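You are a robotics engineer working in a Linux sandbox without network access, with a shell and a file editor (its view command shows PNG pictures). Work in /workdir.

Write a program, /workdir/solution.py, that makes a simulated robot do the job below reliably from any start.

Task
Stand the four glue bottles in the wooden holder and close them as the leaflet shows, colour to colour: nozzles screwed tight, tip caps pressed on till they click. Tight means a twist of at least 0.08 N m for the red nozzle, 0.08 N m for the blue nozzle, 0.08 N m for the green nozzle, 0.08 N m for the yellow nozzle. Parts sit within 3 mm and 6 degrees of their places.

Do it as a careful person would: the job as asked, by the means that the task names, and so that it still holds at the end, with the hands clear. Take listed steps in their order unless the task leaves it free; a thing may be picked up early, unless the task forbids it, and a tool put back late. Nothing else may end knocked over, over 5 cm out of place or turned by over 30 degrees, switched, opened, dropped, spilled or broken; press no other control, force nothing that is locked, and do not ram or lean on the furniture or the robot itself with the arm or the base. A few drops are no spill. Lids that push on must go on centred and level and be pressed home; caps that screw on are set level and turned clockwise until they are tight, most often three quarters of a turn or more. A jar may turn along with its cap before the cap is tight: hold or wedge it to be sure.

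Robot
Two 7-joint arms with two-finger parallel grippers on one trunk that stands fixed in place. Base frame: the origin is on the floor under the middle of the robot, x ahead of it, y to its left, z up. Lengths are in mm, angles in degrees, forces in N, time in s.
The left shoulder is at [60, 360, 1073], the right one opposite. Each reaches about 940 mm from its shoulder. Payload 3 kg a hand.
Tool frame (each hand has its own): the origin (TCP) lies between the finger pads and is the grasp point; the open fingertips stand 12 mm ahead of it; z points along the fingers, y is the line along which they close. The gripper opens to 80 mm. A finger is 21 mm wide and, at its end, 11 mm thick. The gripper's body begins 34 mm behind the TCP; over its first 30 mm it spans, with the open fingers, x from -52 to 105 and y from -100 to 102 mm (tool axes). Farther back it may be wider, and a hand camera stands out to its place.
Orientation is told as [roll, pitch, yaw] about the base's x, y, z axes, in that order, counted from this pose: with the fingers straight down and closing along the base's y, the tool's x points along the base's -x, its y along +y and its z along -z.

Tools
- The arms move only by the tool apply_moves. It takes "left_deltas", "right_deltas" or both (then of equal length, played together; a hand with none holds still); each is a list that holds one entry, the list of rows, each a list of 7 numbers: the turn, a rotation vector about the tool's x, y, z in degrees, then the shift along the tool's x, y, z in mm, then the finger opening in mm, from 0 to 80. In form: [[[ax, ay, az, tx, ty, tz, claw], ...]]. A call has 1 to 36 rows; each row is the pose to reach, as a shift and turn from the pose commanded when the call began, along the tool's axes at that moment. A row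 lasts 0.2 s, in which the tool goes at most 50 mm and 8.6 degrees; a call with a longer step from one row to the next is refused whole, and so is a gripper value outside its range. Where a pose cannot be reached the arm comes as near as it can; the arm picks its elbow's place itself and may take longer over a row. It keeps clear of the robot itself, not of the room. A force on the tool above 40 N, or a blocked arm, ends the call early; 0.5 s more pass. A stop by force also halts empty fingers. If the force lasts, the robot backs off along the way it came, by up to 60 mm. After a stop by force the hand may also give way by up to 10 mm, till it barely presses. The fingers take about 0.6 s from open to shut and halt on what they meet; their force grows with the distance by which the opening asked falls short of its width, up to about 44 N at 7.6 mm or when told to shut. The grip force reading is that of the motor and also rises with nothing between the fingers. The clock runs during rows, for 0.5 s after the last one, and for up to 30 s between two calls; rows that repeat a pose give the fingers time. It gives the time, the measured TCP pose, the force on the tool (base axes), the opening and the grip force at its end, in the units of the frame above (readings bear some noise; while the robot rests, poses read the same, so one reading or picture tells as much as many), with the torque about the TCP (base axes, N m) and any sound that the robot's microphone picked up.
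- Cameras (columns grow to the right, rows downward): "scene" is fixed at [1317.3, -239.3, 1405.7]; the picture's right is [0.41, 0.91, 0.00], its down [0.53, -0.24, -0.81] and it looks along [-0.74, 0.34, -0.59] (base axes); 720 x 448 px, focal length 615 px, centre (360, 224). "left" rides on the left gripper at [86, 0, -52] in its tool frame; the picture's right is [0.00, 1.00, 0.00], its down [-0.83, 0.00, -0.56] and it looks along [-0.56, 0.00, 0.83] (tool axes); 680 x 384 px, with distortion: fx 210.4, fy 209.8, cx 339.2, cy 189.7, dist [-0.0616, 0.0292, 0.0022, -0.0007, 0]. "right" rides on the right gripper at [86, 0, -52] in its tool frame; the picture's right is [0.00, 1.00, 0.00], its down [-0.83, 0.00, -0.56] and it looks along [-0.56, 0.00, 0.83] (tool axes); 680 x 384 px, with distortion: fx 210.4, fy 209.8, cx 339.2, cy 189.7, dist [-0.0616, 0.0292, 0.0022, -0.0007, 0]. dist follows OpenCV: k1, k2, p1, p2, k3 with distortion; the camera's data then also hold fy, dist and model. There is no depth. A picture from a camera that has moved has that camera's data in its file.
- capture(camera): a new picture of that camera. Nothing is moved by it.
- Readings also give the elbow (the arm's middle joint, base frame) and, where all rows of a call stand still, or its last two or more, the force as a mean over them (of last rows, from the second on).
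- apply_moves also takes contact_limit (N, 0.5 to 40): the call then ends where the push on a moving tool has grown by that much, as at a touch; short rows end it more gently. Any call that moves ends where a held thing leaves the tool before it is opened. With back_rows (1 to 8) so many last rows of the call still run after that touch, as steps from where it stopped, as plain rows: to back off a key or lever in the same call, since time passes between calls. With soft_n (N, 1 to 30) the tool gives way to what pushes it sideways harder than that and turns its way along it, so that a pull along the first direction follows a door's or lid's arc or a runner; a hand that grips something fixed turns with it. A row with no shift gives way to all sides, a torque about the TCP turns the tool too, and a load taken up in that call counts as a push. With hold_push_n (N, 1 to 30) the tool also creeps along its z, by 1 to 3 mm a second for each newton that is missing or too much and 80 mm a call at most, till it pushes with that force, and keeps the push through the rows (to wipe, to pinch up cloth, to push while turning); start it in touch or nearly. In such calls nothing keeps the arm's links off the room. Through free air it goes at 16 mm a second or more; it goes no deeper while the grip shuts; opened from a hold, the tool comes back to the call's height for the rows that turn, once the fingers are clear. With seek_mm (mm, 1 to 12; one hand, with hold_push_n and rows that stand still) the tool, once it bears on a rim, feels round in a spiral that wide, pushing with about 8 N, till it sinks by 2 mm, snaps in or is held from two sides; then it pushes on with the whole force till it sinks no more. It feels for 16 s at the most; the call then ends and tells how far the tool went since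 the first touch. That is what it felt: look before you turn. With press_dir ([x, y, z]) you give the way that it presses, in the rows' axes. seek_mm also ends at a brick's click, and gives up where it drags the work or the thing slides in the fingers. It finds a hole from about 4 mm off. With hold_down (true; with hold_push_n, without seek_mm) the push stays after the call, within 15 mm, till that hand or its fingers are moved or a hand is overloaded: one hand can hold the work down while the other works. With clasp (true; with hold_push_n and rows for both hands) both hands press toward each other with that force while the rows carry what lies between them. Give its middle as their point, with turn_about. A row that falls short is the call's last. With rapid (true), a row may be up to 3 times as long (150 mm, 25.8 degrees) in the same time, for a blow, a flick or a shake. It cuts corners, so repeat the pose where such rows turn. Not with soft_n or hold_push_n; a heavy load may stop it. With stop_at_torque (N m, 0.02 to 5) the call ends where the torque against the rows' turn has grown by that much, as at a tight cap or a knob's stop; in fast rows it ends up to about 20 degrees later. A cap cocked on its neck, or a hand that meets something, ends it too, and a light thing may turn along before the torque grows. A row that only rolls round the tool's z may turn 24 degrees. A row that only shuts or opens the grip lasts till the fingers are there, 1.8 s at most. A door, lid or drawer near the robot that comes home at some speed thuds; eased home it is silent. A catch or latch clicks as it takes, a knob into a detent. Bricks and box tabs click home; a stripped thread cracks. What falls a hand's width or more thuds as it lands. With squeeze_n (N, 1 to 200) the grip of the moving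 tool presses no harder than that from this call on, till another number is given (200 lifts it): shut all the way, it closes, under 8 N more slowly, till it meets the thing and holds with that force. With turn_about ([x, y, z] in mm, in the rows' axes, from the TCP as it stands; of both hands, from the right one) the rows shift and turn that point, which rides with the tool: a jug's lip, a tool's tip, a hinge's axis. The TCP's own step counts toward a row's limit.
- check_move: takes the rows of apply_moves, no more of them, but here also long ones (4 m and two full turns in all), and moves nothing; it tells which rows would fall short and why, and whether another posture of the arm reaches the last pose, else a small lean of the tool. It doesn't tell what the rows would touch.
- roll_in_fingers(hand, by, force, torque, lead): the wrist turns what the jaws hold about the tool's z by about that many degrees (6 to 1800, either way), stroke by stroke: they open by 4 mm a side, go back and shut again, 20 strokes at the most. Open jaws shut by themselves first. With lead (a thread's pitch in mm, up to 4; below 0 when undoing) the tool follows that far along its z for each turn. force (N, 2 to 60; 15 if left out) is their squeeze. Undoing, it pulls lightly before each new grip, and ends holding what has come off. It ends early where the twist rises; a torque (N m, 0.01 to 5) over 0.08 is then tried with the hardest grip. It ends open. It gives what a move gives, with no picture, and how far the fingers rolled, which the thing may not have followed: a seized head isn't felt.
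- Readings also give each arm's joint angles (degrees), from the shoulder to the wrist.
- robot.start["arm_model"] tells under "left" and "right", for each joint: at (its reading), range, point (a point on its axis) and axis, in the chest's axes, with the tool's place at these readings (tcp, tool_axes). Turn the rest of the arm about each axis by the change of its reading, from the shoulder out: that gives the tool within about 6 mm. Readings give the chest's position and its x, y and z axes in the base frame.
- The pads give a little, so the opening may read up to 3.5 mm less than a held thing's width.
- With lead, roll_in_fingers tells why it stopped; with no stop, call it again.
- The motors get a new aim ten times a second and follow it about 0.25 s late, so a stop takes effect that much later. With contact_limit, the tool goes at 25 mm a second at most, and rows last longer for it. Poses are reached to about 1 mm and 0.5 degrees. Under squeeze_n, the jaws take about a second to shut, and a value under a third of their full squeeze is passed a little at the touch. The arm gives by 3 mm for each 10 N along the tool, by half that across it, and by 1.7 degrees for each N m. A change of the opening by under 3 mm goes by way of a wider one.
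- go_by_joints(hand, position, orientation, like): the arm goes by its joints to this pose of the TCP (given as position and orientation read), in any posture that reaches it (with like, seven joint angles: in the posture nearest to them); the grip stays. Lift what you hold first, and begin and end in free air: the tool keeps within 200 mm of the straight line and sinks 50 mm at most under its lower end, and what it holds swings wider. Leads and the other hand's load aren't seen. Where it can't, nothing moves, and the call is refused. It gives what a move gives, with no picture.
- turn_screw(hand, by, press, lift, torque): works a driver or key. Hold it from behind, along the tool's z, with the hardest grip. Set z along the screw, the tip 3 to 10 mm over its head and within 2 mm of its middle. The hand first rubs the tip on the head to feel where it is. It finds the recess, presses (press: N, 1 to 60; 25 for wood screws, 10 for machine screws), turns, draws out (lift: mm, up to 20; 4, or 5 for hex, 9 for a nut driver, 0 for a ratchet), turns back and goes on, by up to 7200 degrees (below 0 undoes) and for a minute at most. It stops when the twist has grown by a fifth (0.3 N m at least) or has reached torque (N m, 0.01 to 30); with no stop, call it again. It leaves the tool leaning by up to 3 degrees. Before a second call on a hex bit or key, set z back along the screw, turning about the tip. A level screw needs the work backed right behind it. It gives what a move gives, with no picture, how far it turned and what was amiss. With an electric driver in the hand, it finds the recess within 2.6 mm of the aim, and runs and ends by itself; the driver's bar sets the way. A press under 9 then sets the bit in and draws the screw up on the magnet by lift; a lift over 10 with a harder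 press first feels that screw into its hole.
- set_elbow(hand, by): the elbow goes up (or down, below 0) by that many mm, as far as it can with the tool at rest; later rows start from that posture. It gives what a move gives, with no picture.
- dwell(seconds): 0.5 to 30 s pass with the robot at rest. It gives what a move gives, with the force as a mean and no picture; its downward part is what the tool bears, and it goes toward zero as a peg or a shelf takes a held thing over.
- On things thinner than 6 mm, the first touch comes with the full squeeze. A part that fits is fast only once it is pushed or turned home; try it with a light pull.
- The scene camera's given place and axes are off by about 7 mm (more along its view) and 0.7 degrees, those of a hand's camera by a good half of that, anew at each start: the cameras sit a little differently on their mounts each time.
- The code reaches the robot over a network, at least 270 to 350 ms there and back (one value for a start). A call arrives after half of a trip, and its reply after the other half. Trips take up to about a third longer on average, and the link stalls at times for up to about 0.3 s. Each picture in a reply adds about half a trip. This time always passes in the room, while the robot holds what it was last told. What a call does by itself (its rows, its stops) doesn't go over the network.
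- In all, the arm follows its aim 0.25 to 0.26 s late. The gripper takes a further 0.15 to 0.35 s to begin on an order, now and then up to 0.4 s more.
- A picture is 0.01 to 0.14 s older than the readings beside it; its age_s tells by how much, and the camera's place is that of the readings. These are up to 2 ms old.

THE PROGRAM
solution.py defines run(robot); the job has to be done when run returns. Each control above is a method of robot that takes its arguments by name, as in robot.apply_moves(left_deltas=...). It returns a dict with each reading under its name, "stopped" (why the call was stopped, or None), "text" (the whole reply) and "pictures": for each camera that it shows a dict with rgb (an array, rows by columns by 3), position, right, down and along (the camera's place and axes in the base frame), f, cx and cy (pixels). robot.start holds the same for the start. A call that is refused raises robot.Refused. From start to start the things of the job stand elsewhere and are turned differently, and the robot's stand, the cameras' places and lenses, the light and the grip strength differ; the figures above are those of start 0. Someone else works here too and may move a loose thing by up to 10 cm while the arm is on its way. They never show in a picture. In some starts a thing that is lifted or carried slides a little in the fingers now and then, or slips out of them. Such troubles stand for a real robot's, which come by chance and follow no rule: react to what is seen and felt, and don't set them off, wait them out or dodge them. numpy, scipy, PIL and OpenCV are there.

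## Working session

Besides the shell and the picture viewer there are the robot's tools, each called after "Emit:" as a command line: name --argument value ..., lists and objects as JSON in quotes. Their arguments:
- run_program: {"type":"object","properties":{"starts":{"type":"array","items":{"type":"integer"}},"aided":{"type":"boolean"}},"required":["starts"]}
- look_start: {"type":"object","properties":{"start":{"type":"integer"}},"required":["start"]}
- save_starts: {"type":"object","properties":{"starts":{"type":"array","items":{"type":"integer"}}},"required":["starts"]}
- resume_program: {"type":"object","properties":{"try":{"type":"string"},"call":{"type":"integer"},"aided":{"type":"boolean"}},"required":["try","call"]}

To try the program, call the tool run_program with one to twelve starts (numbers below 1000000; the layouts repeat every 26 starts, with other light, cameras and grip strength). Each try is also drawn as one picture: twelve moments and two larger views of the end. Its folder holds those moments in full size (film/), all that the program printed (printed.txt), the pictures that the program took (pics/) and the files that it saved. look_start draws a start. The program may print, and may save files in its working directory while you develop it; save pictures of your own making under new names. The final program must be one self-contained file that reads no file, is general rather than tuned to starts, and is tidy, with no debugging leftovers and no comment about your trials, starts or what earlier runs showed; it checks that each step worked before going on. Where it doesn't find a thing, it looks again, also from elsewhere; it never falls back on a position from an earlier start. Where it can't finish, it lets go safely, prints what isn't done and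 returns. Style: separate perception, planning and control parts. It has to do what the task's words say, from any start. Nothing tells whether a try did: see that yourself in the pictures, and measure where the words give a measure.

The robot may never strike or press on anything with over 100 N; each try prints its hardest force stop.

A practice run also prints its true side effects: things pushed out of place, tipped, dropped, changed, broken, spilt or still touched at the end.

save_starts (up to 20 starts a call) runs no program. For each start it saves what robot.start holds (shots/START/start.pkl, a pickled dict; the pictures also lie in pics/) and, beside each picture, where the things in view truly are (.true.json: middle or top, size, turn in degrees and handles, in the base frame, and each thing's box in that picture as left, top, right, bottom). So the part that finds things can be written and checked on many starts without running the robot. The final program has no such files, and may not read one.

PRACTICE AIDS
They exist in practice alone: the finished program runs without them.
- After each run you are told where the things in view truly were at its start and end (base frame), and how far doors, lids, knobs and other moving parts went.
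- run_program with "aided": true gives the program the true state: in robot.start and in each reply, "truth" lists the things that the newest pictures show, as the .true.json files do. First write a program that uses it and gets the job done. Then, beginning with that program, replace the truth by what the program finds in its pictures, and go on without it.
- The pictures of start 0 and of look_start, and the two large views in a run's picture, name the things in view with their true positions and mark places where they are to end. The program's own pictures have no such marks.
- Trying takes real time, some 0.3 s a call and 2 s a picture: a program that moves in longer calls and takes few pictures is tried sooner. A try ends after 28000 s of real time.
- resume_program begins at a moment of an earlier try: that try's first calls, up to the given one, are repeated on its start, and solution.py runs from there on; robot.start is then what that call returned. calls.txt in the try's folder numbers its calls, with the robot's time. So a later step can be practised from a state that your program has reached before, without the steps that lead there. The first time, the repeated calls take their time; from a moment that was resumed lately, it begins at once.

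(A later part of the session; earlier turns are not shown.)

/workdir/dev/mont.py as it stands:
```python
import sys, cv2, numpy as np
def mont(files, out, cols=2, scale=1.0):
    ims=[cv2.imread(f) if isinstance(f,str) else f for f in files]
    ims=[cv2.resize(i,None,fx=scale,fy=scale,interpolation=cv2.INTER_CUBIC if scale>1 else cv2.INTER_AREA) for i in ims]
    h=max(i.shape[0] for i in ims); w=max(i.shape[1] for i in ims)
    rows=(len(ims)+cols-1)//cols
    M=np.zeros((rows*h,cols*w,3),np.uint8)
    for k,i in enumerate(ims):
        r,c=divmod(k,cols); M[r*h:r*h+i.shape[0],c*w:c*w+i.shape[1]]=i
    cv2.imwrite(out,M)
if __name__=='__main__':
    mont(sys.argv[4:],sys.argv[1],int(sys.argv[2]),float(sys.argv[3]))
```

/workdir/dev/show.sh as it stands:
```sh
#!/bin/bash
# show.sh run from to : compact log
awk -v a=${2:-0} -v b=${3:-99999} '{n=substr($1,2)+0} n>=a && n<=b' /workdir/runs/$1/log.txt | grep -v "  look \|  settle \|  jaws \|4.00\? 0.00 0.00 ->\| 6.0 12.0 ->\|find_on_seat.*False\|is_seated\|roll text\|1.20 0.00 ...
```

```bash
cd /workdir; cat src/m_skills.py; cat dev/replay.py dev/load.py
```

```text
# ======================================================================================================================
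# Control: the skills
# ======================================================================================================================

SQUEEZE = {BOTTLE: 30.0, NOZZLE: 30.0, CAP: 200.0}
SEATED = {BOTTLE: 9.0, NOZZLE: 2.5, CAP: 6.0}
TOUCH = 5.0
TIGHT_TWIST = 0.15
LOOK_HEIGHT = 45.0
# Offsets from a seat that are tried in turn, across the closing line of the fingers and along it.
NUDGES = ((0, 0), (1.2, 0), (-1.2, 0), (0, 1.2), (0, -1.2), (2.5, 0), (-2.5, 0))
# Places in the holder's frame round which a lost part is looked for.
SEARCH_PLACES = ((0, 0), (-130, -110), (130, -110), (130, 130), (-130, 130), (330, -80), (330, 120))


@dataclass
class Load:
    """A part between the fingers: its frame in the tool's, and the grasp that took it."""
    arm: Arm
    part: Part
    held: Frame
    grasp: Grasp

    @property
    def gripped(self):
        return self.grasp.width - 5.0 < self.arm.opening < self.grasp.width + 4.0

    @property
    def frame(self):
        return self.arm.tool @ self.held


class Worker:
    """Both arms at work in the scene. The first of them works, while the other rests out of its way."""

    def __init__(self, robot):
        self.arms = [Arm(robot, hand) for hand in HANDS]
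        self.scene = self.move = self.load = None

    # ---- getting about

    def take_turn(self, arm):
        if arm is not self.arms[0]:
            self.park(self.arms[0])
            self.arms.reverse()

    def park(self, arm):
        if self.scene:
            self.travel(arm, arm.chain.rest)
        else:
            arm.swing(arm.chain.rest)

    def travel(self, arm, goal):
        load = [self.load.held(solid.corners) for solid in self.load.part.shape.solids] if self.load else []
        above, *others = route(self.scene, arm.chain, arm.pose, goal, load)
        if above.p[2] > arm.pose.p[2] + 1:
            arm.go(above)
        for pose in others:
            arm.swing(pose)
        if others[-1].p[2] > goal.p[2] or abs(arm.opening - arm.claw) > 3 and not self.load:
            arm.go(goal)

    # ---- looking

    def survey(self):
        """Finds the holder, the cameras' mounts and everything on the table."""
        views = [arm.first_view for arm in self.arms]
        holder = self.first_sight(views)
        self.park(self.arms[1])
        for arm in list(self.arms):
            self.take_turn(arm)
            for pose in survey_poses(arm.chain, holder):
                with suppress(Trouble):
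                    arm.swing(pose)
                    views.append(arm.look())
        holder = calibrate(views)
        if holder is None:
            raise Trouble("the holder does not show from close by")
        self.scene = Scene(holder, views)

    def first_sight(self, views):
        """A rough pose of the holder, from the pictures at hand or else from new ones high over the table."""
        spotted = list(filter(None, map(spot_holder, views)))
        for arm, ahead, yaw in itertools.product(list(self.arms), (450.0, 620.0), (0.0, -90.0)):
            if spotted:
                break
            self.park(self.arms[1])
            self.take_turn(arm)
            arm.swing(HandPose(arm.chain.shoulder * (1, 0.2, 1) + (ahead, 0.0, 40.0), arm.chain.sense * yaw))
            spotted = list(filter(None, [spot_holder(arm.look())]))
        if not spotted:
            raise Trouble("the holder is nowhere to be seen")
        return max(spotted, key=lambda found: found[1].agreement)[0]

    def look_round(self, point, count):
        """Pictures of a place from several sides."""
        arm = min(self.arms, key=lambda arm: np.linalg.norm(arm.chain.shoulder - point) - 60 * (arm is self.arms[0]))
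        self.take_turn(arm)
        arm.claw, views = 80.0, []
        for pose in itertools.islice(viewing_poses(self.scene, arm.chain, point), count):
            self.travel(arm, pose)
            views.append(arm.look())
        return views

    def seek(self, part):
        """Finds a part whose place is not known: where it was last, then all round the holder."""
        scene, best = self.scene, (0.0, None)
        places = [] if part.last_place is None else [part.last_place]
        for place in places + [scene.holder.frame((x, y, 0.0)) for x, y in SEARCH_PLACES]:
            views = self.look_round(place, 4)
            if views and scene.find_on_seat(part, views):
                return
            best = max(best, scene.best_pose(part, views, place, 280.0, fallen=True), key=FIRST)
            part.frame = best[1] if best[0] > SURELY_SEEN else None
            scene.follow_moved(views)
            if part.frame:
                break
        part.frame = best[1]
        if part.frame is None:
            raise Trouble(f"the {part} is nowhere to be seen")
        scene.map_surroundings()

    def inspect(self):
        """A last look at the closed bottles. A cap that does not show on its nozzle counts as not done."""
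        views = self.look_round(self.scene.holder.frame.p, 2)
        for part in self.scene.parts.values():
            if views and part.shape is CAP and part.done and not self.scene.is_seated(part, views):
                part.forget()

    # ---- taking and setting down

    def take(self, part, aside):
        """Picks the part up, after a look from just above it. Gives the seats that the grasp was chosen for."""
        for _ in range(4):
            self.move = move = Planner(self.scene, part).next_move(self.arms, aside)
            if move is None:
                if not aside:
                    part.forget()
                raise Trouble(f"there is no way to grasp the {part}")
            self.take_turn(move.arm)
            move.arm.claw = move.grasp.opening
            self.travel(move.arm, move.grasp.pose.shifted(LOOK_HEIGHT * UP))
            view, before = move.arm.look(), part.frame
            confirmed = self.scene.confirm(part, view)
            if not confirmed and not self.scene.find(part, [view], before.p, 130.0):
                part.forget()
                raise Trouble(f"the {part} is not where it was seen")
            self.scene.follow_moved([view])
            grasp = Planner(self.scene, part).adjusted(move, before) if confirmed else None
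            if grasp:
                self.grip(move.arm, part, grasp)
                return move.seats
        raise Trouble(f"the {part} does not stay where it was seen")

    def grip(self, arm, part, grasp):
        """From just above the part: down round it, shut the fingers, and lift."""
        arm.settle(grasp.pose.shifted((LOOK_HEIGHT - 8) * UP), 1.2)
        if arm.lower(grasp.pose.p[2], 3.0, TOUCH) and arm.tool.p[2] > grasp.pose.p[2] + 2.5:
            raise Trouble(f"the hand met something over the {part}")
        held = arm.tool.inverse @ part.frame
        arm.jaws(0.0, squeeze_n=SQUEEZE[part.shape])
        off_centre = held((0.0, 0.0, held.inverse.p[2]))[1]
        self.load = Load(arm, part, held.shifted((0.0, -off_centre, 0.0)), grasp)
        part.forget()
        if not self.load.gripped:
            raise Trouble(f"the fingers did not close on the {part}")
        arm.rise(20.0, step=8.0)

    def offer(self, seats, rim):
        """Carries the load to just over one of the seats, rim mm higher, and measures how it sits in the hand."""
        load, arm = self.load, self.load.arm
        for _ in range(3):
            planner = Planner(self.scene, load.part)
            _, seat, pose = planner.placing(arm.chain, load.held, load.grasp.opening, seats, arm.pose.yaw)
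            if seat is None:
                raise Trouble(f"the {load.part} cannot be set down as it is held")
            hover = pose.shifted((rim + 16.0) * UP)
            if np.linalg.norm((arm.commanded.inverse @ hover.frame).change) < 25:
                arm.go(hover, step=8.0)
            else:
                self.travel(arm, hover)
            view = arm.look()
            held = self.scene.in_hand(load.part, load.held, view) if load.gripped else None
            if held is None:
                raise Trouble(f"the {load.part} is not properly between the fingers")
            slid, load.held = (load.held.inverse @ held).change, held
            if np.linalg.norm(slid[3:5]) < 5 and np.linalg.norm(slid[:3]) < 8:
                return view, seat
        raise Trouble(f"the {load.part} keeps moving in the fingers")

    def pose_for(self, seat):
        """The hand's pose, nearest to its present one, that puts the load on the seat."""
        load, here = self.load, self.load.arm.pose
        return min(placings(load.part.shape, load.held, seat), key=lambda pose: abs(wrap(pose.yaw - here.yaw)))

    def set_on(self):
        """Sets the load on its seat and keeps hold of it."""
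        load, arm, part, scene = self.load, self.load.arm, self.load.part, self.scene
        depth, arm.sounds, seat = RIM[part.shape] - SET[part.shape], "", None
        for nudge in NUDGES:
            view, _ = self.offer([scene.seat(part, SET)], depth)
            measured = scene.measure_seat(part, view)
            # A seat that is gone after a try has come up with the part, and has to go back down with it.
            caught, seat = measured is None, measured or seat
            if seat is None:
                raise Trouble(f"the seat of the {part} is not as expected")
            pose = self.pose_for(seat)
            pose = pose.shifted(turn("z", pose.yaw) @ (*nudge, 0.0) * (not caught))
            arm.settle(pose.shifted((depth + 4.0) * UP), 0.5)
            arm.lower(pose.p[2] - 7.0, 1.5, TOUCH)
            if not load.gripped:
                raise Trouble(f"the {part} left the fingers")
            if "snap" in arm.sounds or load.frame.p[2] - seat.p[2] < SEATED[part.shape] + 2.5 * caught:
                part.frame, part.placed = seat, True
                return
            arm.rise(max(pose.p[2] + depth + 16.0 - arm.tool.p[2], 2.0), step=6.0)
        raise Trouble(f"the {part} does not go onto its seat")

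    def put_down(self, seats):
        """Puts the load on one of these places on the table."""
        load, arm = self.load, self.load.arm
        _, seat = self.offer(seats, 0.0)
        pose = self.pose_for(seat)
        arm.go(pose.shifted(6.0 * UP), step=8.0)
        if not arm.lower(pose.p[2] - 8.0, 1.5, TOUCH):
            raise Trouble(f"the {load.part} did not meet the table")
        load.part.frame = seat if seat.lean < 45 else pose.frame @ load.held
        self.let_go()

    def let_go(self):
        load, self.load, self.move = self.load, None, None
        load.arm.jaws(load.grasp.opening)
        load.arm.rise(LOOK_HEIGHT, step=10.0)

    # ---- closing

    def come_above(self, part, height, opening):
        """Brings an upright hand over a part on its seat. Gives the arm and its pose at this height of the part."""
        choice = Planner(self.scene, part).from_above(self.arms, part.frame((0.0, 0.0, height)), opening)
        if not choice:
            raise Trouble(f"no hand reaches the {part} from straight above")
        arm, pose = choice
        self.take_turn(arm)
        arm.claw = max(opening, 40.0)
        self.travel(arm, pose.at_height(part.frame.p[2] + GRIP_HEIGHT[part.shape] + LOOK_HEIGHT))
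        self.check_seated(arm, part)
        return arm, HandPose(part.frame((0.0, 0.0, height)), pose.yaw)

    def check_seated(self, arm, part):
        if not self.scene.is_seated(part, [arm.look()]):
            part.forget()
            raise Trouble(f"the {part} does not show on its seat")

    def screw_tight(self, nozzle):
        """Turns a nozzle that sits on its neck until the twist says that it is tight."""
        opening = float(round(NOZZLE.size[0] + GRIP_GAP))
        arm, pose = self.come_above(nozzle, GRIP_HEIGHT[NOZZLE], opening)
        arm.settle(pose.shifted(20.0 * UP), 0.6)
        if arm.lower(pose.p[2], 3.0, TOUCH):
            raise Trouble(f"the fingers met something beside the {nozzle}")
        stop = arm.roll(1100.0, force=20.0, torque=TIGHT_TWIST, lead=THREAD_LEAD)
        arm.jaws(opening)
        arm.rise(LOOK_HEIGHT)
        self.check_seated(arm, nozzle)
        if "torque" not in stop or self.scene.proud(nozzle) > 2.0:
            raise Trouble(f"the {nozzle} did not come tight")

    def press_held(self):
        """Presses the cap that the fingers hold onto its nozzle. Tells whether it clicked."""
        arm = self.load.arm
        for force in (14.0, 20.0):
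            if "snap" not in arm.sounds:
                arm.lower(arm.tool.p[2] - 12.0, 1.0, force)
        return "snap" in arm.sounds

    def press_from_above(self, cap):
        """Presses a cap that sits on its nozzle home with the shut fingertips."""
        arm, pose = self.come_above(cap, CAP.size[2] + FINGERTIP, 0.0)
        arm.jaws(0.0, squeeze_n=15.0)
        arm.settle(pose.shifted(5.0 * UP), 0.8)
        arm.lower(pose.p[2] - 14.0, 1.0, 22.0)
        arm.rise(LOOK_HEIGHT - 15.0)
        arm.jaws(40.0)
        self.check_seated(arm, cap)
        if self.scene.proud(cap) > 2.0:
            raise Trouble(f"the {cap} did not go home")

    # ---- whole steps

    def carry(self, part):
        """Takes the part to its seat or, where no grasp does for that, to a better place on the table."""
        seats = self.take(part, aside=False)
        if self.scene.on_table(seats[0]):
            self.put_down(seats)
            return
        self.set_on()
        clicked = part.shape is CAP and self.press_held()
        self.let_go()
        if part.shape is not NOZZLE:
            self.check_seated(self.arms[0], part)
        part.done = clicked

    def assemble(self, part):
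        """Brings one part from wherever it is to its finished state."""
        if part.frame is None:
            self.seek(part)
        for _ in range(4):
            if not part.placed:
                self.carry(part)
        if not part.placed:
            raise Trouble(f"no grasp on the {part} does for its seat")
        if part.shape is NOZZLE:
            self.screw_tight(part)
        if part.shape is CAP and not part.done:
            self.press_from_above(part)
        part.done = True

    def move_aside(self, part):
        """Takes a part from a place that the full holder would wall in, and puts it where there is room."""
        self.put_down(self.take(part, aside=True))

    # ---- after a trouble

    def recover(self):
        """Notes the grasp that failed, frees the hand without dropping what it holds, and lifts it clear."""
        arm, load = self.arms[0], self.load
        if self.move:
            self.move.part.failed_grasps.append(self.move.grasp.pose)
            self.move = None
        arm.wait()
        for rescue in (self.stand_on_table, self.lower_to_table):
            if self.load and load.gripped and not load.part.placed:
                with suppress(Trouble):
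                    rescue()
        with suppress(Trouble):
            if not self.load:
                arm.rise(LOOK_HEIGHT, step=10.0)
                return
            if not load.part.placed:
                load.part.forget(load.frame(load.part.shape.middle))
            self.let_go()

    def stand_on_table(self):
        self.load.arm.rise(20.0, step=8.0)
        self.put_down(Planner(self.scene, self.load.part).free_seats())

    def lower_to_table(self):
        """Lowers the load, however it is held, until it touches: over a free place if the arm gets there."""
        load, arm = self.load, self.load.arm
        for spot in Planner(self.scene, load.part).free_spots():
            above = HandPose(spot + (load.part.shape.size[2] + 30.0) * UP, arm.pose.yaw)
            if Planner(self.scene, load.part).pose_cost(arm.chain, above.at_height(spot[2] + 25.0), 80.0) < np.inf:
                with suppress(Trouble):
                    self.travel(arm, above)
                break
        if load.gripped:
            arm.lower(self.scene.table + FINGERTIP, 2.0, TOUCH)

    def draw_back(self):
        """Lets go of whatever is still held, and takes the working hand away from the table."""
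        with suppress(Trouble):
            if self.load:
                self.recover()
            self.park(self.arms[0])
from load import *
def looks(run):
    LL=pickle.load(open(f'/workdir/runs/{run}/looks.pkl','rb'))
    F=sorted((f for f in glob.glob(f'/workdir/runs/{run}/pics/*.png') if not os.path.basename(f).startswith('000')),key=lambda f:int(os.path.basename(f).split('_')[0]))
    for L,f in zip(LL,F): L['file']=f; assert L['hand'] in f
    return LL
def look_view(run,L,mount=None):
    f=L['file']
    p=pic(f); tool=Frame(*L['tool'])
    if mount is None:
        mount=Mount(p,tool); mount.given=Frame(*L['given']); mount.error=Frame.step(L['error'])
    v=View(p,mount,tool,L['opening']); v.name=L['n']; v.hand=L['hand']; v.truth=L['truth']; return v
def survey_views(run):
    LL=[L for L in looks(run) if L['holder'] is None]; M={}; V=[]
    for L in LL:
        v=look_view(run,L,M.get(L['hand'])); M[L['hand']]=v.mount; V.append(v)
    first=[]
    for c in HANDS:
        p=pic(f'/workdir/runs/{run}/pics/000_{c}.png'); first.append(View(p,M[c],Frame(np.array(p['position'],float),Rotation.from_matrix(np.array([p['right'],p['down'],p['along']]).T).as_matrix())@M[c].given.inverse,80))
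    return first+V
def scene_at(run,L):
    S=Scene.__new__(Scene); hp,hy,order=L['holder']; S.holder=H=Holder(Frame.upright(*hp,hy),order); S.table=H.table
    S.parts={(sh,c):Part(sh,c) for sh in SHAPES for c in order}
    for p in S.parts.values():
        if str(p) in L['parts']: a,R,p.placed=L['parts'][str(p)]; p.frame=Frame(a,R); p.done=p.placed
    S.boards=[Solid.around(H.frame([(u,250+z*.6+w,z) for u in (-330,700) for z in (0,400) for w in (0,6)])).down_to(740)]
    S.heaps=[Solid.box((240,-170,0),(300,210,18)).at(H.frame)]
    S.standing_room=[a for a,R,pl in [l for l in looks(run) if l['parts']][0]['parts'].values()]
    return S
import sys,glob,json,pickle,types,os,time,re
import numpy as np, cv2
sys.path.insert(0,'/workdir/dev')
from mont import mont
np.set_printoptions(precision=2,suppress=True,linewidth=200)
os.system('cat /workdir/src/*.py > /tmp/sol.py')
sys.path.insert(0,'/tmp')
from sol import *
import sol
HAND_CAMERA = Frame(np.array([86.4, 0.0, -52.2]), turn("y", -34.2) @ turn("z", 90.0))
def pic(path):
    j=json.load(open(path[:-4]+'.json')); j['rgb']=cv2.imread(path)[...,::-1].copy(); return j
def pic_tool(p):
    axes=np.array([p["right"],p["down"],p["along"]],float).T
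    return Frame(np.array(p['position'],float),Rotation.from_matrix(axes).as_matrix())@HAND_CAMERA.inverse
def truth(s):
    T={}
    for c in ['scene','left','right']:
        for t in json.load(open(f'/workdir/shots/{s%26}/pics/000_{c}.true.json'))['things']: T[t['name']]=t
    return T
def start(s): return pickle.load(open(f'/workdir/shots/{s%26}/start.pkl','rb'))
def start_views(s):
    d=start(s)['pictures']
    return [View(d[c],Mount(d[c],pic_tool(d[c])),pic_tool(d[c]),80) for c in HANDS]
def run_views(d,mounts=None,opening=80):
    V=[]; mounts=mounts or {}
    D=[np.array(m.split(),float) for m in re.findall(r'cam \[([^\]]*)\]',open(f'/workdir/runs/{d}/printed.txt').read())]
    for f in sorted(glob.glob(f'/workdir/runs/{d}/pics/*.png')):
        c=f[:-4].split('_')[-1]
        if c=='scene': continue
        p=pic(f); tool=pic_tool(p)
        if c not in mounts: mounts[c]=Mount(p,tool)
        name=os.path.basename(f)[:-4]
        if D and not name.startswith('000'): tool=tool@Frame.step(-D.pop(0))
        v=View(p,mounts[c],tool,opening); v.name=name; v.hand=c; V.append(v)
    return V,mounts
def calibrated(d):
    V,M=run_views(d)
    fn=f'/tmp/cal_{d}.pkl'
    if os.path.exists(fn):
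        hp,hy,order,E=pickle.load(open(fn,'rb'))
        for c in E: M[c].error=Frame.step(E[c])
        return V,M,Holder(Frame.upright(*hp,hy),order)
    holder=calibrate(V)
    pickle.dump((holder.frame.p,holder.frame.yaw,holder.order,{c:M[c].error.change for c in M}),open(fn,'wb'))
    return V,M,holder
def parts_of(T):
    P=[]
    for n,t in T.items():
        for k,S in (('labelled',BOTTLE),('nozzle',NOZZLE),('tip cap',CAP)):
            if k in n: P.append(Part(S,n.replace('-',' ').split()[0],Frame.upright(*t['centre'][:2],t['foot_top_z'][0],t['yaw'])))
    return P
def crop(view,part,frame=None,size=60,out=300,trace=None,gain=1.3):
    frame=frame or part.frame
    uv=view.project(frame(part.shape.seams)); c=(uv.min(0)+uv.max(0))/2; size=max(np.ptp(uv,axis=0).max()*1.25,20)
    s=out/size; A=np.array([[s,0,out/2-s*c[0]],[0,s,out/2-s*c[1]]])
    im=cv2.warpAffine(np.clip(view.rgb[...,::-1]*gain,0,255).astype(np.uint8),A,(out,out),flags=cv2.INTER_CUBIC)
    e=part.edges(frame.inverse(view.camera.p))
    for p in view.project(frame(e.points))*s+A[:,2]: cv2.circle(im,tuple(int(x*8) for x in p),8,(255,0,255),-1,cv2.LINE_AA,3)
    if trace is not None:
        for p in trace.found*s+A[:,2]: cv2.circle(im,tuple(int(x*8) for x in p),6,(255,255,0),-1,cv2.LINE_AA,3)
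    return im
```

```bash
cd /workdir; dev/show.sh 024_start7 0 99999 190 | grep -v "1.00 -> fit\|refit" | head -150
```

```text
#26 best_pose red bottle [465. 59.9 740. ] 480.0 False -> (0.84,F[461.6 -66.8 740. ]y13l0.0) TRUE 462 -67 740 y-167 t0 [1.1s]
#26 best_pose blue bottle [465. 59.9 740. ] 480.0 False -> (0.81,F[383. 265.1 740. ]y1l0.0) TRUE 383 265 740 y1 t0 [1.3s]
#26 best_pose green bottle [465. 59.9 740. ] 480.0 False -> (0.70,F[631.2 193.3 740. ]y-168l0.0) TRUE 631 193 740 y12 t0 [3.6s]
#26 best_pose yellow bottle [465. 59.9 740. ] 480.0 False -> (0.81,F[384.6 -44.4 740. ]y61l0.0) TRUE 384 -44 740 y-120 t0 [1.4s]
#26 best_pose red nozzle [465. 59.9 740. ] 480.0 False -> (0.95,F[570.3 -84.5 740. ]y2l0.0) TRUE 570 -84 740 y33 t0 [1.1s]
#26 best_pose blue nozzle [465. 59.9 740. ] 480.0 False -> (0.94,F[584.6 250.6 740. ]y26l0.0) TRUE 584 250 740 y47 t0 [1.0s]
#26 best_pose green nozzle [465. 59.9 740. ] 480.0 False -> (0.79,F[288.5 -68.6 740. ]y-6l0.0) TRUE 289 -68 740 y-30 t0 [1.1s]
#26 best_pose yellow nozzle [465. 59.9 740. ] 480.0 False -> (0.94,F[640. -92.3 740. ]y27l0.0) TRUE 639 -92 740 y63 t0 [1.2s]
#26 best_pose red tip cap [465. 59.9 740. ] 480.0 False -> (0.90,F[442.3 -1.9 740. ]y24l0.0) TRUE 442 -2 740 y87 t0 [1.1s]
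#26 best_pose blue tip cap [465. 59.9 740. ] 480.0 False -> (0.71,F[ 460.5 -114.7 740. ]y0l0.0) TRUE 461 -115 740 y116 t0 [1.1s]
#26 best_pose green tip cap [465. 59.9 740. ] 480.0 False -> (0.68,F[271.6 -9.3 740. ]y-16l0.0) TRUE 272 -9 740 y123 t0 
#26 best_pose yellow tip cap [465. 59.9 740. ] 480.0 False -> (0.94,F[666.2 30.9 740. ]y-6l0.0) TRUE 666 31 740 y-133 t0 
#26 > assemble red bottle t=42.8
#26 next_move False -> M 0.5 right GH[461.6 -66.8 826. ]y193t0.0w30 seat F[369. 59.9 748. ]y90l0.0 
#29 > grip right red bottle GH[461.6 -66.6 826. ]y193t0.0w30 t=76.8
#31 lower 826.0 3.0 5.0 -> False | [462.9 -64.7 825.9] F[-0.8 0.3 -1.1] op45.0 gf0.1 
#33 > set_on t=86.7
#34 DROP red bottle 0 F[460.3 -65.7 843.1]y13l0.0
#35 !! apply_moves t 90.7 thud, thud, thud None
#36 PRINT Setback: dropped on purpose.
#36 > recover t=92.7
#39 > seek red bottle t=97.6
#48 best_pose red bottle [460.2 -66.5 896.8] 280.0 -> (0.99,F[450.7 -95.3 756. ]y-63l90.3) TRUE 404 -119 740 y117 t90 [2.1s]
#48 best_pose yellow bottle [384.6 -44.4 740. ] 160.0 True -> (0.55,None) TRUE 302 -32 740 y-116 t90 [2.8s]
#48 find yellow bottle [384.6 -44.4 740. ] 160.0 -> False TRUE 302 -32 740 y-116 t90 [2.8s]
#48 best_pose green nozzle [288.5 -68.6 740. ] 160.0 True -> (0.88,F[ 266.7 -111.3 740. ]y-20l0.0) TRUE 267 -112 740 y-52 t0 
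#48 find green nozzle [288.5 -68.6 740. ] 160.0 -> True TRUE 267 -112 740 y-52 t0 
#48 best_pose green tip cap [271.6 -9.3 740. ] 160.0 True -> (0.55,None) TRUE 159 -42 43 y71 t90 
#48 find green tip cap [271.6 -9.3 740. ] 160.0 -> False TRUE 159 -42 43 y71 t90 
#48 > assemble red bottle t=117.8
#48 next_move False -> M 6.4 left GH[ 384.6 -128.6 757.4]y-153t45.0w57 seat F[369. 59.9 748. ]y90l0.0 
#52 best_pose yellow bottle [384.6 -44.4 740. ] 160.0 False -> (0.55,None) TRUE 302 -32 740 y-116 t90 
#52 find yellow bottle [384.6 -44.4 740. ] 160.0 -> False TRUE 302 -32 740 y-116 t90 
#52 best_pose green tip cap [271.6 -9.3 740. ] 160.0 False -> (0.55,None) TRUE 159 -42 43 y71 t90 
#52 find green tip cap [271.6 -9.3 740. ] 160.0 -> False TRUE 159 -42 43 y71 t90 
#52 > grip left red bottle GH[ 384.6 -128.7 757.4]y-153t45.0w57 t=133.9
#54 lower 757.4 3.0 5.0 -> True | [ 385.2 -128.4 763.4] F[-0.3 -1.2 0.1] op72.1 gf0.2 row 13 
#54 PRINT Setback: the hand met something over the red bottle.
#54 > recover t=139.5
#56 > assemble red bottle t=142.8
#56 next_move False -> M 10.8 left GH[ 384.6 -128.7 757.1]y-153t50.0w57 seat F[369. 59.9 748. ]y90l0.0 
#60 best_pose yellow bottle [384.6 -44.4 740. ] 160.0 False -> (0.55,None) TRUE 302 -32 740 y-116 t90 
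#60 find yellow bottle [384.6 -44.4 740. ] 160.0 -> False TRUE 302 -32 740 y-116 t90 
#60 > grip left red bottle GH[ 384.5 -128.7 757.1]y-153t50.0w57 t=148.3
#62 lower 757.1 3.0 5.0 -> True | [ 384.4 -130.3 764.3] F[ 0.9 -0.9 1.7] op72.1 gf0.0 row 13 
#62 PRINT Setback: the hand met something over the red bottle.
#62 > recover t=153.9
#64 > assemble red bottle t=157.2
#64 next_move False -> M 14.8 left GH[ 384.5 -128.7 757.4]y-153t45.0w57 seat F[369. 59.9 748. ]y90l0.0 
#68 best_pose yellow bottle [384.6 -44.4 740. ] 160.0 False -> (0.55,None) TRUE 302 -32 740 y-116 t90 
#68 find yellow bottle [384.6 -44.4 740. ] 160.0 -> False TRUE 302 -32 740 y-116 t90 
#68 best_pose green tip cap [271.6 -9.3 740. ] 160.0 False -> (0.55,None) TRUE 159 -42 43 y71 t90 
#68 find green tip cap [271.6 -9.3 740. ] 160.0 -> False TRUE 159 -42 43 y71 t90 
#68 > grip left red bottle GH[ 384.5 -128.7 757.4]y-153t45.0w57 t=162.9
#72 lower 757.4 3.0 5.0 -> True | [ 384.8 -128.3 761.7] F[ 0.1 -1.1 0.6] op72.1 gf0.1 row 13 
#72 PRINT Setback: the hand met something over the red bottle.
#72 > recover t=171.9
#74 > assemble blue bottle t=175.2
#74 next_move False -> M 0.8 right GH[383. 265.1 826. ]y1t0.0w30 seat F[433. 59.9 748. ]y90l0.0 
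#79 > grip right blue bottle GH[383. 265. 826.]y1t0.0w30 t=184.9
#81 lower 826.0 3.0 5.0 -> False | [382.6 264.9 826. ] F[ 0.4 -0.3 0.2] op45.0 gf0.0 
#83 > set_on t=195.4
#84 DROP blue bottle 0 F[382.5 265.1 851.5]y1l0.1
#85 !! apply_moves t 199.0 thud None
#86 PRINT Setback: dropped on purpose.
#86 > recover t=201.0
#89 > seek blue bottle t=205.9
#99 best_pose blue bottle [382.5 265.3 905.7] 280.0 -> (0.55,None) TRUE 382 266 740 y1 t0 [2.1s]
#107 best_pose blue bottle [465. 59.9 740. ] 280.0 -> (0.88,F[381.5 265.8 740. ]y0l0.0) TRUE 382 266 740 y1 t0 [1.1s]
#107 best_pose yellow bottle [384.6 -44.4 740. ] 160.0 True -> (0.94,F[349.6 -54.3 755.7]y-116l89.9) TRUE 303 -31 740 y-116 t90 [1.9s]
#107 find yellow bottle [384.6 -44.4 740. ] 160.0 -> True TRUE 303 -31 740 y-116 t90 [1.9s]
#107 > assemble yellow bottle t=243.8
#107 next_move False -> M 5.3 left GH[283.2 -21.7 757.4]y-206t45.0w57 seat F[561. 59.9 748. ]y90l0.0 
#110 > grip left yellow bottle GH[283.3 -21.5 757.4]y-206t45.0w57 t=254.1
#112 lower 757.4 3.0 5.0 -> False | [283.1 -21. 757.1] F[ 0.8 -0.2 0.1] op71.9 gf0.1 
#114 > set_on t=264.5
#116 DROP yellow bottle 1 F[446.9 -7.2 923.6]y-107l56.3
#117 !! apply_moves t 271.2 thud, thud None
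#118 !! apply_moves t 275.0 thud None
#118 PRINT Setback: dropped on purpose.
#118 > recover t=275.0
#121 > seek yellow bottle t=279.9
#130 best_pose yellow bottle [404. 4.8 953.4] 280.0 -> (0.55,None) TRUE 562 -138 0 y-172 t90 [2.2s]
#130 best_pose green tip cap [271.6 -9.3 740. ] 160.0 True -> (0.55,None) TRUE 159 -42 43 y71 t90 
#130 find green tip cap [271.6 -9.3 740. ] 160.0 -> False TRUE 159 -42 43 y71 t90 
#138 best_pose yellow bottle [465. 59.9 740. ] 280.0 -> (0.55,None) TRUE 562 -138 0 y-172 t90 [2.4s]
#138 best_pose green tip cap [271.6 -9.3 740. ] 160.0 True -> (0.55,None) TRUE 159 -42 43 y71 t90 
#138 find green tip cap [271.6 -9.3 740. ] 160.0 -> False TRUE 159 -42 43 y71 t90 
#148 best_pose yellow bottle [335. -50.1 740. ] 280.0 -> (0.55,None) TRUE 562 -138 0 y-172 t90 [2.2s]
#148 best_pose green tip cap [271.6 -9.3 740. ] 160.0 True -> (0.55,None) TRUE 159 -42 43 y71 t90 
#148 find green tip cap [271.6 -9.3 740. ] 160.0 -> False TRUE 159 -42 43 y71 t90 
#156 best_pose yellow bottle [595. -50.1 740. ] 280.0 -> (0.55,None) TRUE 562 -138 0 y-172 t90 [2.6s]
#165 best_pose yellow bottle [595. 189.9 740. ] 280.0 -> (0.55,None) TRUE 562 -138 0 y-172 t90 [3.2s]
#173 best_pose yellow bottle [335. 189.9 740. ] 280.0 -> (0.55,None) TRUE 562 -138 0 y-172 t90 [2.2s]
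#181 best_pose yellow bottle [795. -20.2 740. ] 280.0 -> (0.55,None) TRUE 562 -138 0 y-172 t90 [3.9s]
#189 best_pose yellow bottle [795. 179.8 740. ] 280.0 -> (0.55,None) TRUE 562 -138 0 y-172 t90 [2.7s]
#189 PRINT Setback: the yellow bottle is nowhere to be seen.
#189 > recover t=449.6
#191 > seek yellow bottle t=456.3
#199 best_pose yellow bottle [404. 4.8 953.4] 280.0 -> (0.55,None) TRUE 562 -138 0 y-172 t90 [2.7s]
#199 best_pose green tip cap [271.6 -9.3 740. ] 160.0 True -> (0.55,None) TRUE 159 -42 43 y71 t90 
#199 find green tip cap [271.6 -9.3 740. ] 160.0 -> False TRUE 159 -42 43 y71 t90 
#207 best_pose yellow bottle [465. 59.9 740. ] 280.0 -> (0.55,None) TRUE 562 -138 0 y-172 t90 [2.3s]
#207 best_pose green tip cap [271.6 -9.3 740. ] 160.0 True -> (0.55,None) TRUE 159 -42 43 y71 t90 
#207 find green tip cap [271.6 -9.3 740. ] 160.0 -> False TRUE 159 -42 43 y71 t90 
#216 best_pose yellow bottle [335. -50.1 740. ] 280.0 -> (0.55,None) TRUE 562 -138 0 y-172 t90 [2.8s]
#216 best_pose green tip cap [271.6 -9.3 740. ] 160.0 True -> (0.55,None) TRUE 159 -42 43 y71 t90 
#216 find green tip cap [271.6 -9.3 740. ] 160.0 -> False TRUE 159 -42 43 y71 t90 
#224 best_pose yellow bottle [595. -50.1 740. ] 280.0 -> (0.55,None) TRUE 562 -138 0 y-172 t90 [3.0s]
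#233 best_pose yellow bottle [595. 189.9 740. ] 280.0 -> (0.55,None) TRUE 562 -138 0 y-172 t90 [3.0s]
#241 best_pose yellow bottle [335. 189.9 740. ] 280.0 -> (0.55,None) TRUE 562 -138 0 y-172 t90 [2.0s]
#249 best_pose yellow bottle [795. -20.2 740. ] 280.0 -> (0.55,None) TRUE 562 -138 0 y-172 t90 [3.0s]
#257 best_pose yellow bottle [795. 179.8 740. ] 280.0 -> (0.55,None) TRUE 562 -138 0 y-172 t90 [3.1s]
#257 PRINT Setback: the yellow bottle is nowhere to be seen.
#257 > recover t=621.6
#259 > assemble green bottle t=628.9
#259 next_move False -> M 0.3 left GH[631.2 193.3 826. ]y12t0.0w30 seat F[497. 59.9 748. ]y90l0.0 
#262 > grip left green bottle GH[631.1 193.2 826. ]y12t0.0w30 t=634.3
#264 lower 826.0 3.0 5.0 -> False | [630.8 193. 825.9] F[0.4 0.4 0.3] op45.0 gf0.1 
#266 > set_on t=643.6
#268 DROP green bottle 1 F[543.6 106.4 890.7]y126l0.1
#269 !! apply_moves t 649.5 thud None
#270 PRINT Setback: dropped on purpose.
#270 > recover t=651.5
#273 > seek green bottle t=656.4
#282 best_pose green bottle [544. 106.7 944.6] 280.0 -> (0.85,F[559.2 217.5 755.1]y168l90.7) TRUE 570 269 740 y-12 t90 [1.9s]
#282 > assemble green bottle t=673.7
#282 next_move False -> M 3.7 left GH[570.1 268.3 755.6]y78t7.5w57 seat F[512.3 -14.6 740. ]y0l90.0 [7.2s]
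#285 > grip left green bottle GH[570.4 268.8 755.6]y78t7.5w57 t=688.4
#287 lower 755.6 3.0 5.0 -> False | [571.4 267.7 756.2] F[-0.6 0.3 0.1] op71.7 gf0.1 
#289 > put_down t=697.6
#293 in_hand green bottle F[50.5 0. 8. ]y90l97.1 -> F[50.7 0.1 6.8]y90l97.0 world F[335.6 -2.7 772.2]y-0l90.0 TRUE 336 -55 756 y-180 t89 
#295 lower 747.4 1.5 5.0 -> True | [336.7 -54.3 756.8] F[-0.5 0.8 0.1] op56.8 gf25.4 row 6 
#297 next_move False -> M 6.1 right GH[336.5 -76.8 757.2]y90t-25.0w57 seat F[512.3 -68.3 740. ]y90l0.0 [5.1s]
#302 best_pose green tip cap [271.6 -9.3 740. ] 160.0 False -> (0.55,None) TRUE 159 -42 43 y71 t90 
#302 find green tip cap [271.6 -9.3 740. ] 160.0 -> False TRUE 159 -42 43 y71 t90 
#302 > grip right green bottle GH[336.9 -76. 757.2]y90t-25.0w57 t=728.0
#304 lower 757.2 3.0 5.0 -> False | [336.9 -76.1 757.9] F[-0.9 -0.2 0.2] op72.1 gf0.2 
#306 > put_down t=737.6
#311 in_hand green bottle F[-65.9 -0.2 34.1]y-90l115.0 -> None TRUE 512 -68 756 y-180 t0 [2.6s]
#311 PRINT Setback: the green bottle is not properly between the fingers.
#311 > recover t=746.6
#313 > put_down t=752.6
#315 in_hand green bottle F[-65.9 -0.2 34.1]y-90l115.0 -> None TRUE 513 -68 756 y-180 t0 [2.8s]
#315 > lower_to_table t=754.1
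#320 lower 752.0 2.0 5.0 -> True | [336.6 -56.5 786.8] F[-0.8 -0.6 -2. ] op56.5 gf25.2 row 11 
#322 > seek green bottle t=778.4
#331 best_pose green bottle [336.7 -39.2 775.5] 280.0 -> (0.98,F[336.7 16.7 756.5]y-1l90.8) TRUE 336 -36 740 y179 t90 [2.0s]
#331 best_pose green tip cap [271.6 -9.3 740. ] 160.0 True -> (0.55,None) TRUE 159 -42 43 y71 t90 
#331 find green tip cap [271.6 -9.3 740. ] 160.0 -> False TRUE 159 -42 43 y71 t90 
```

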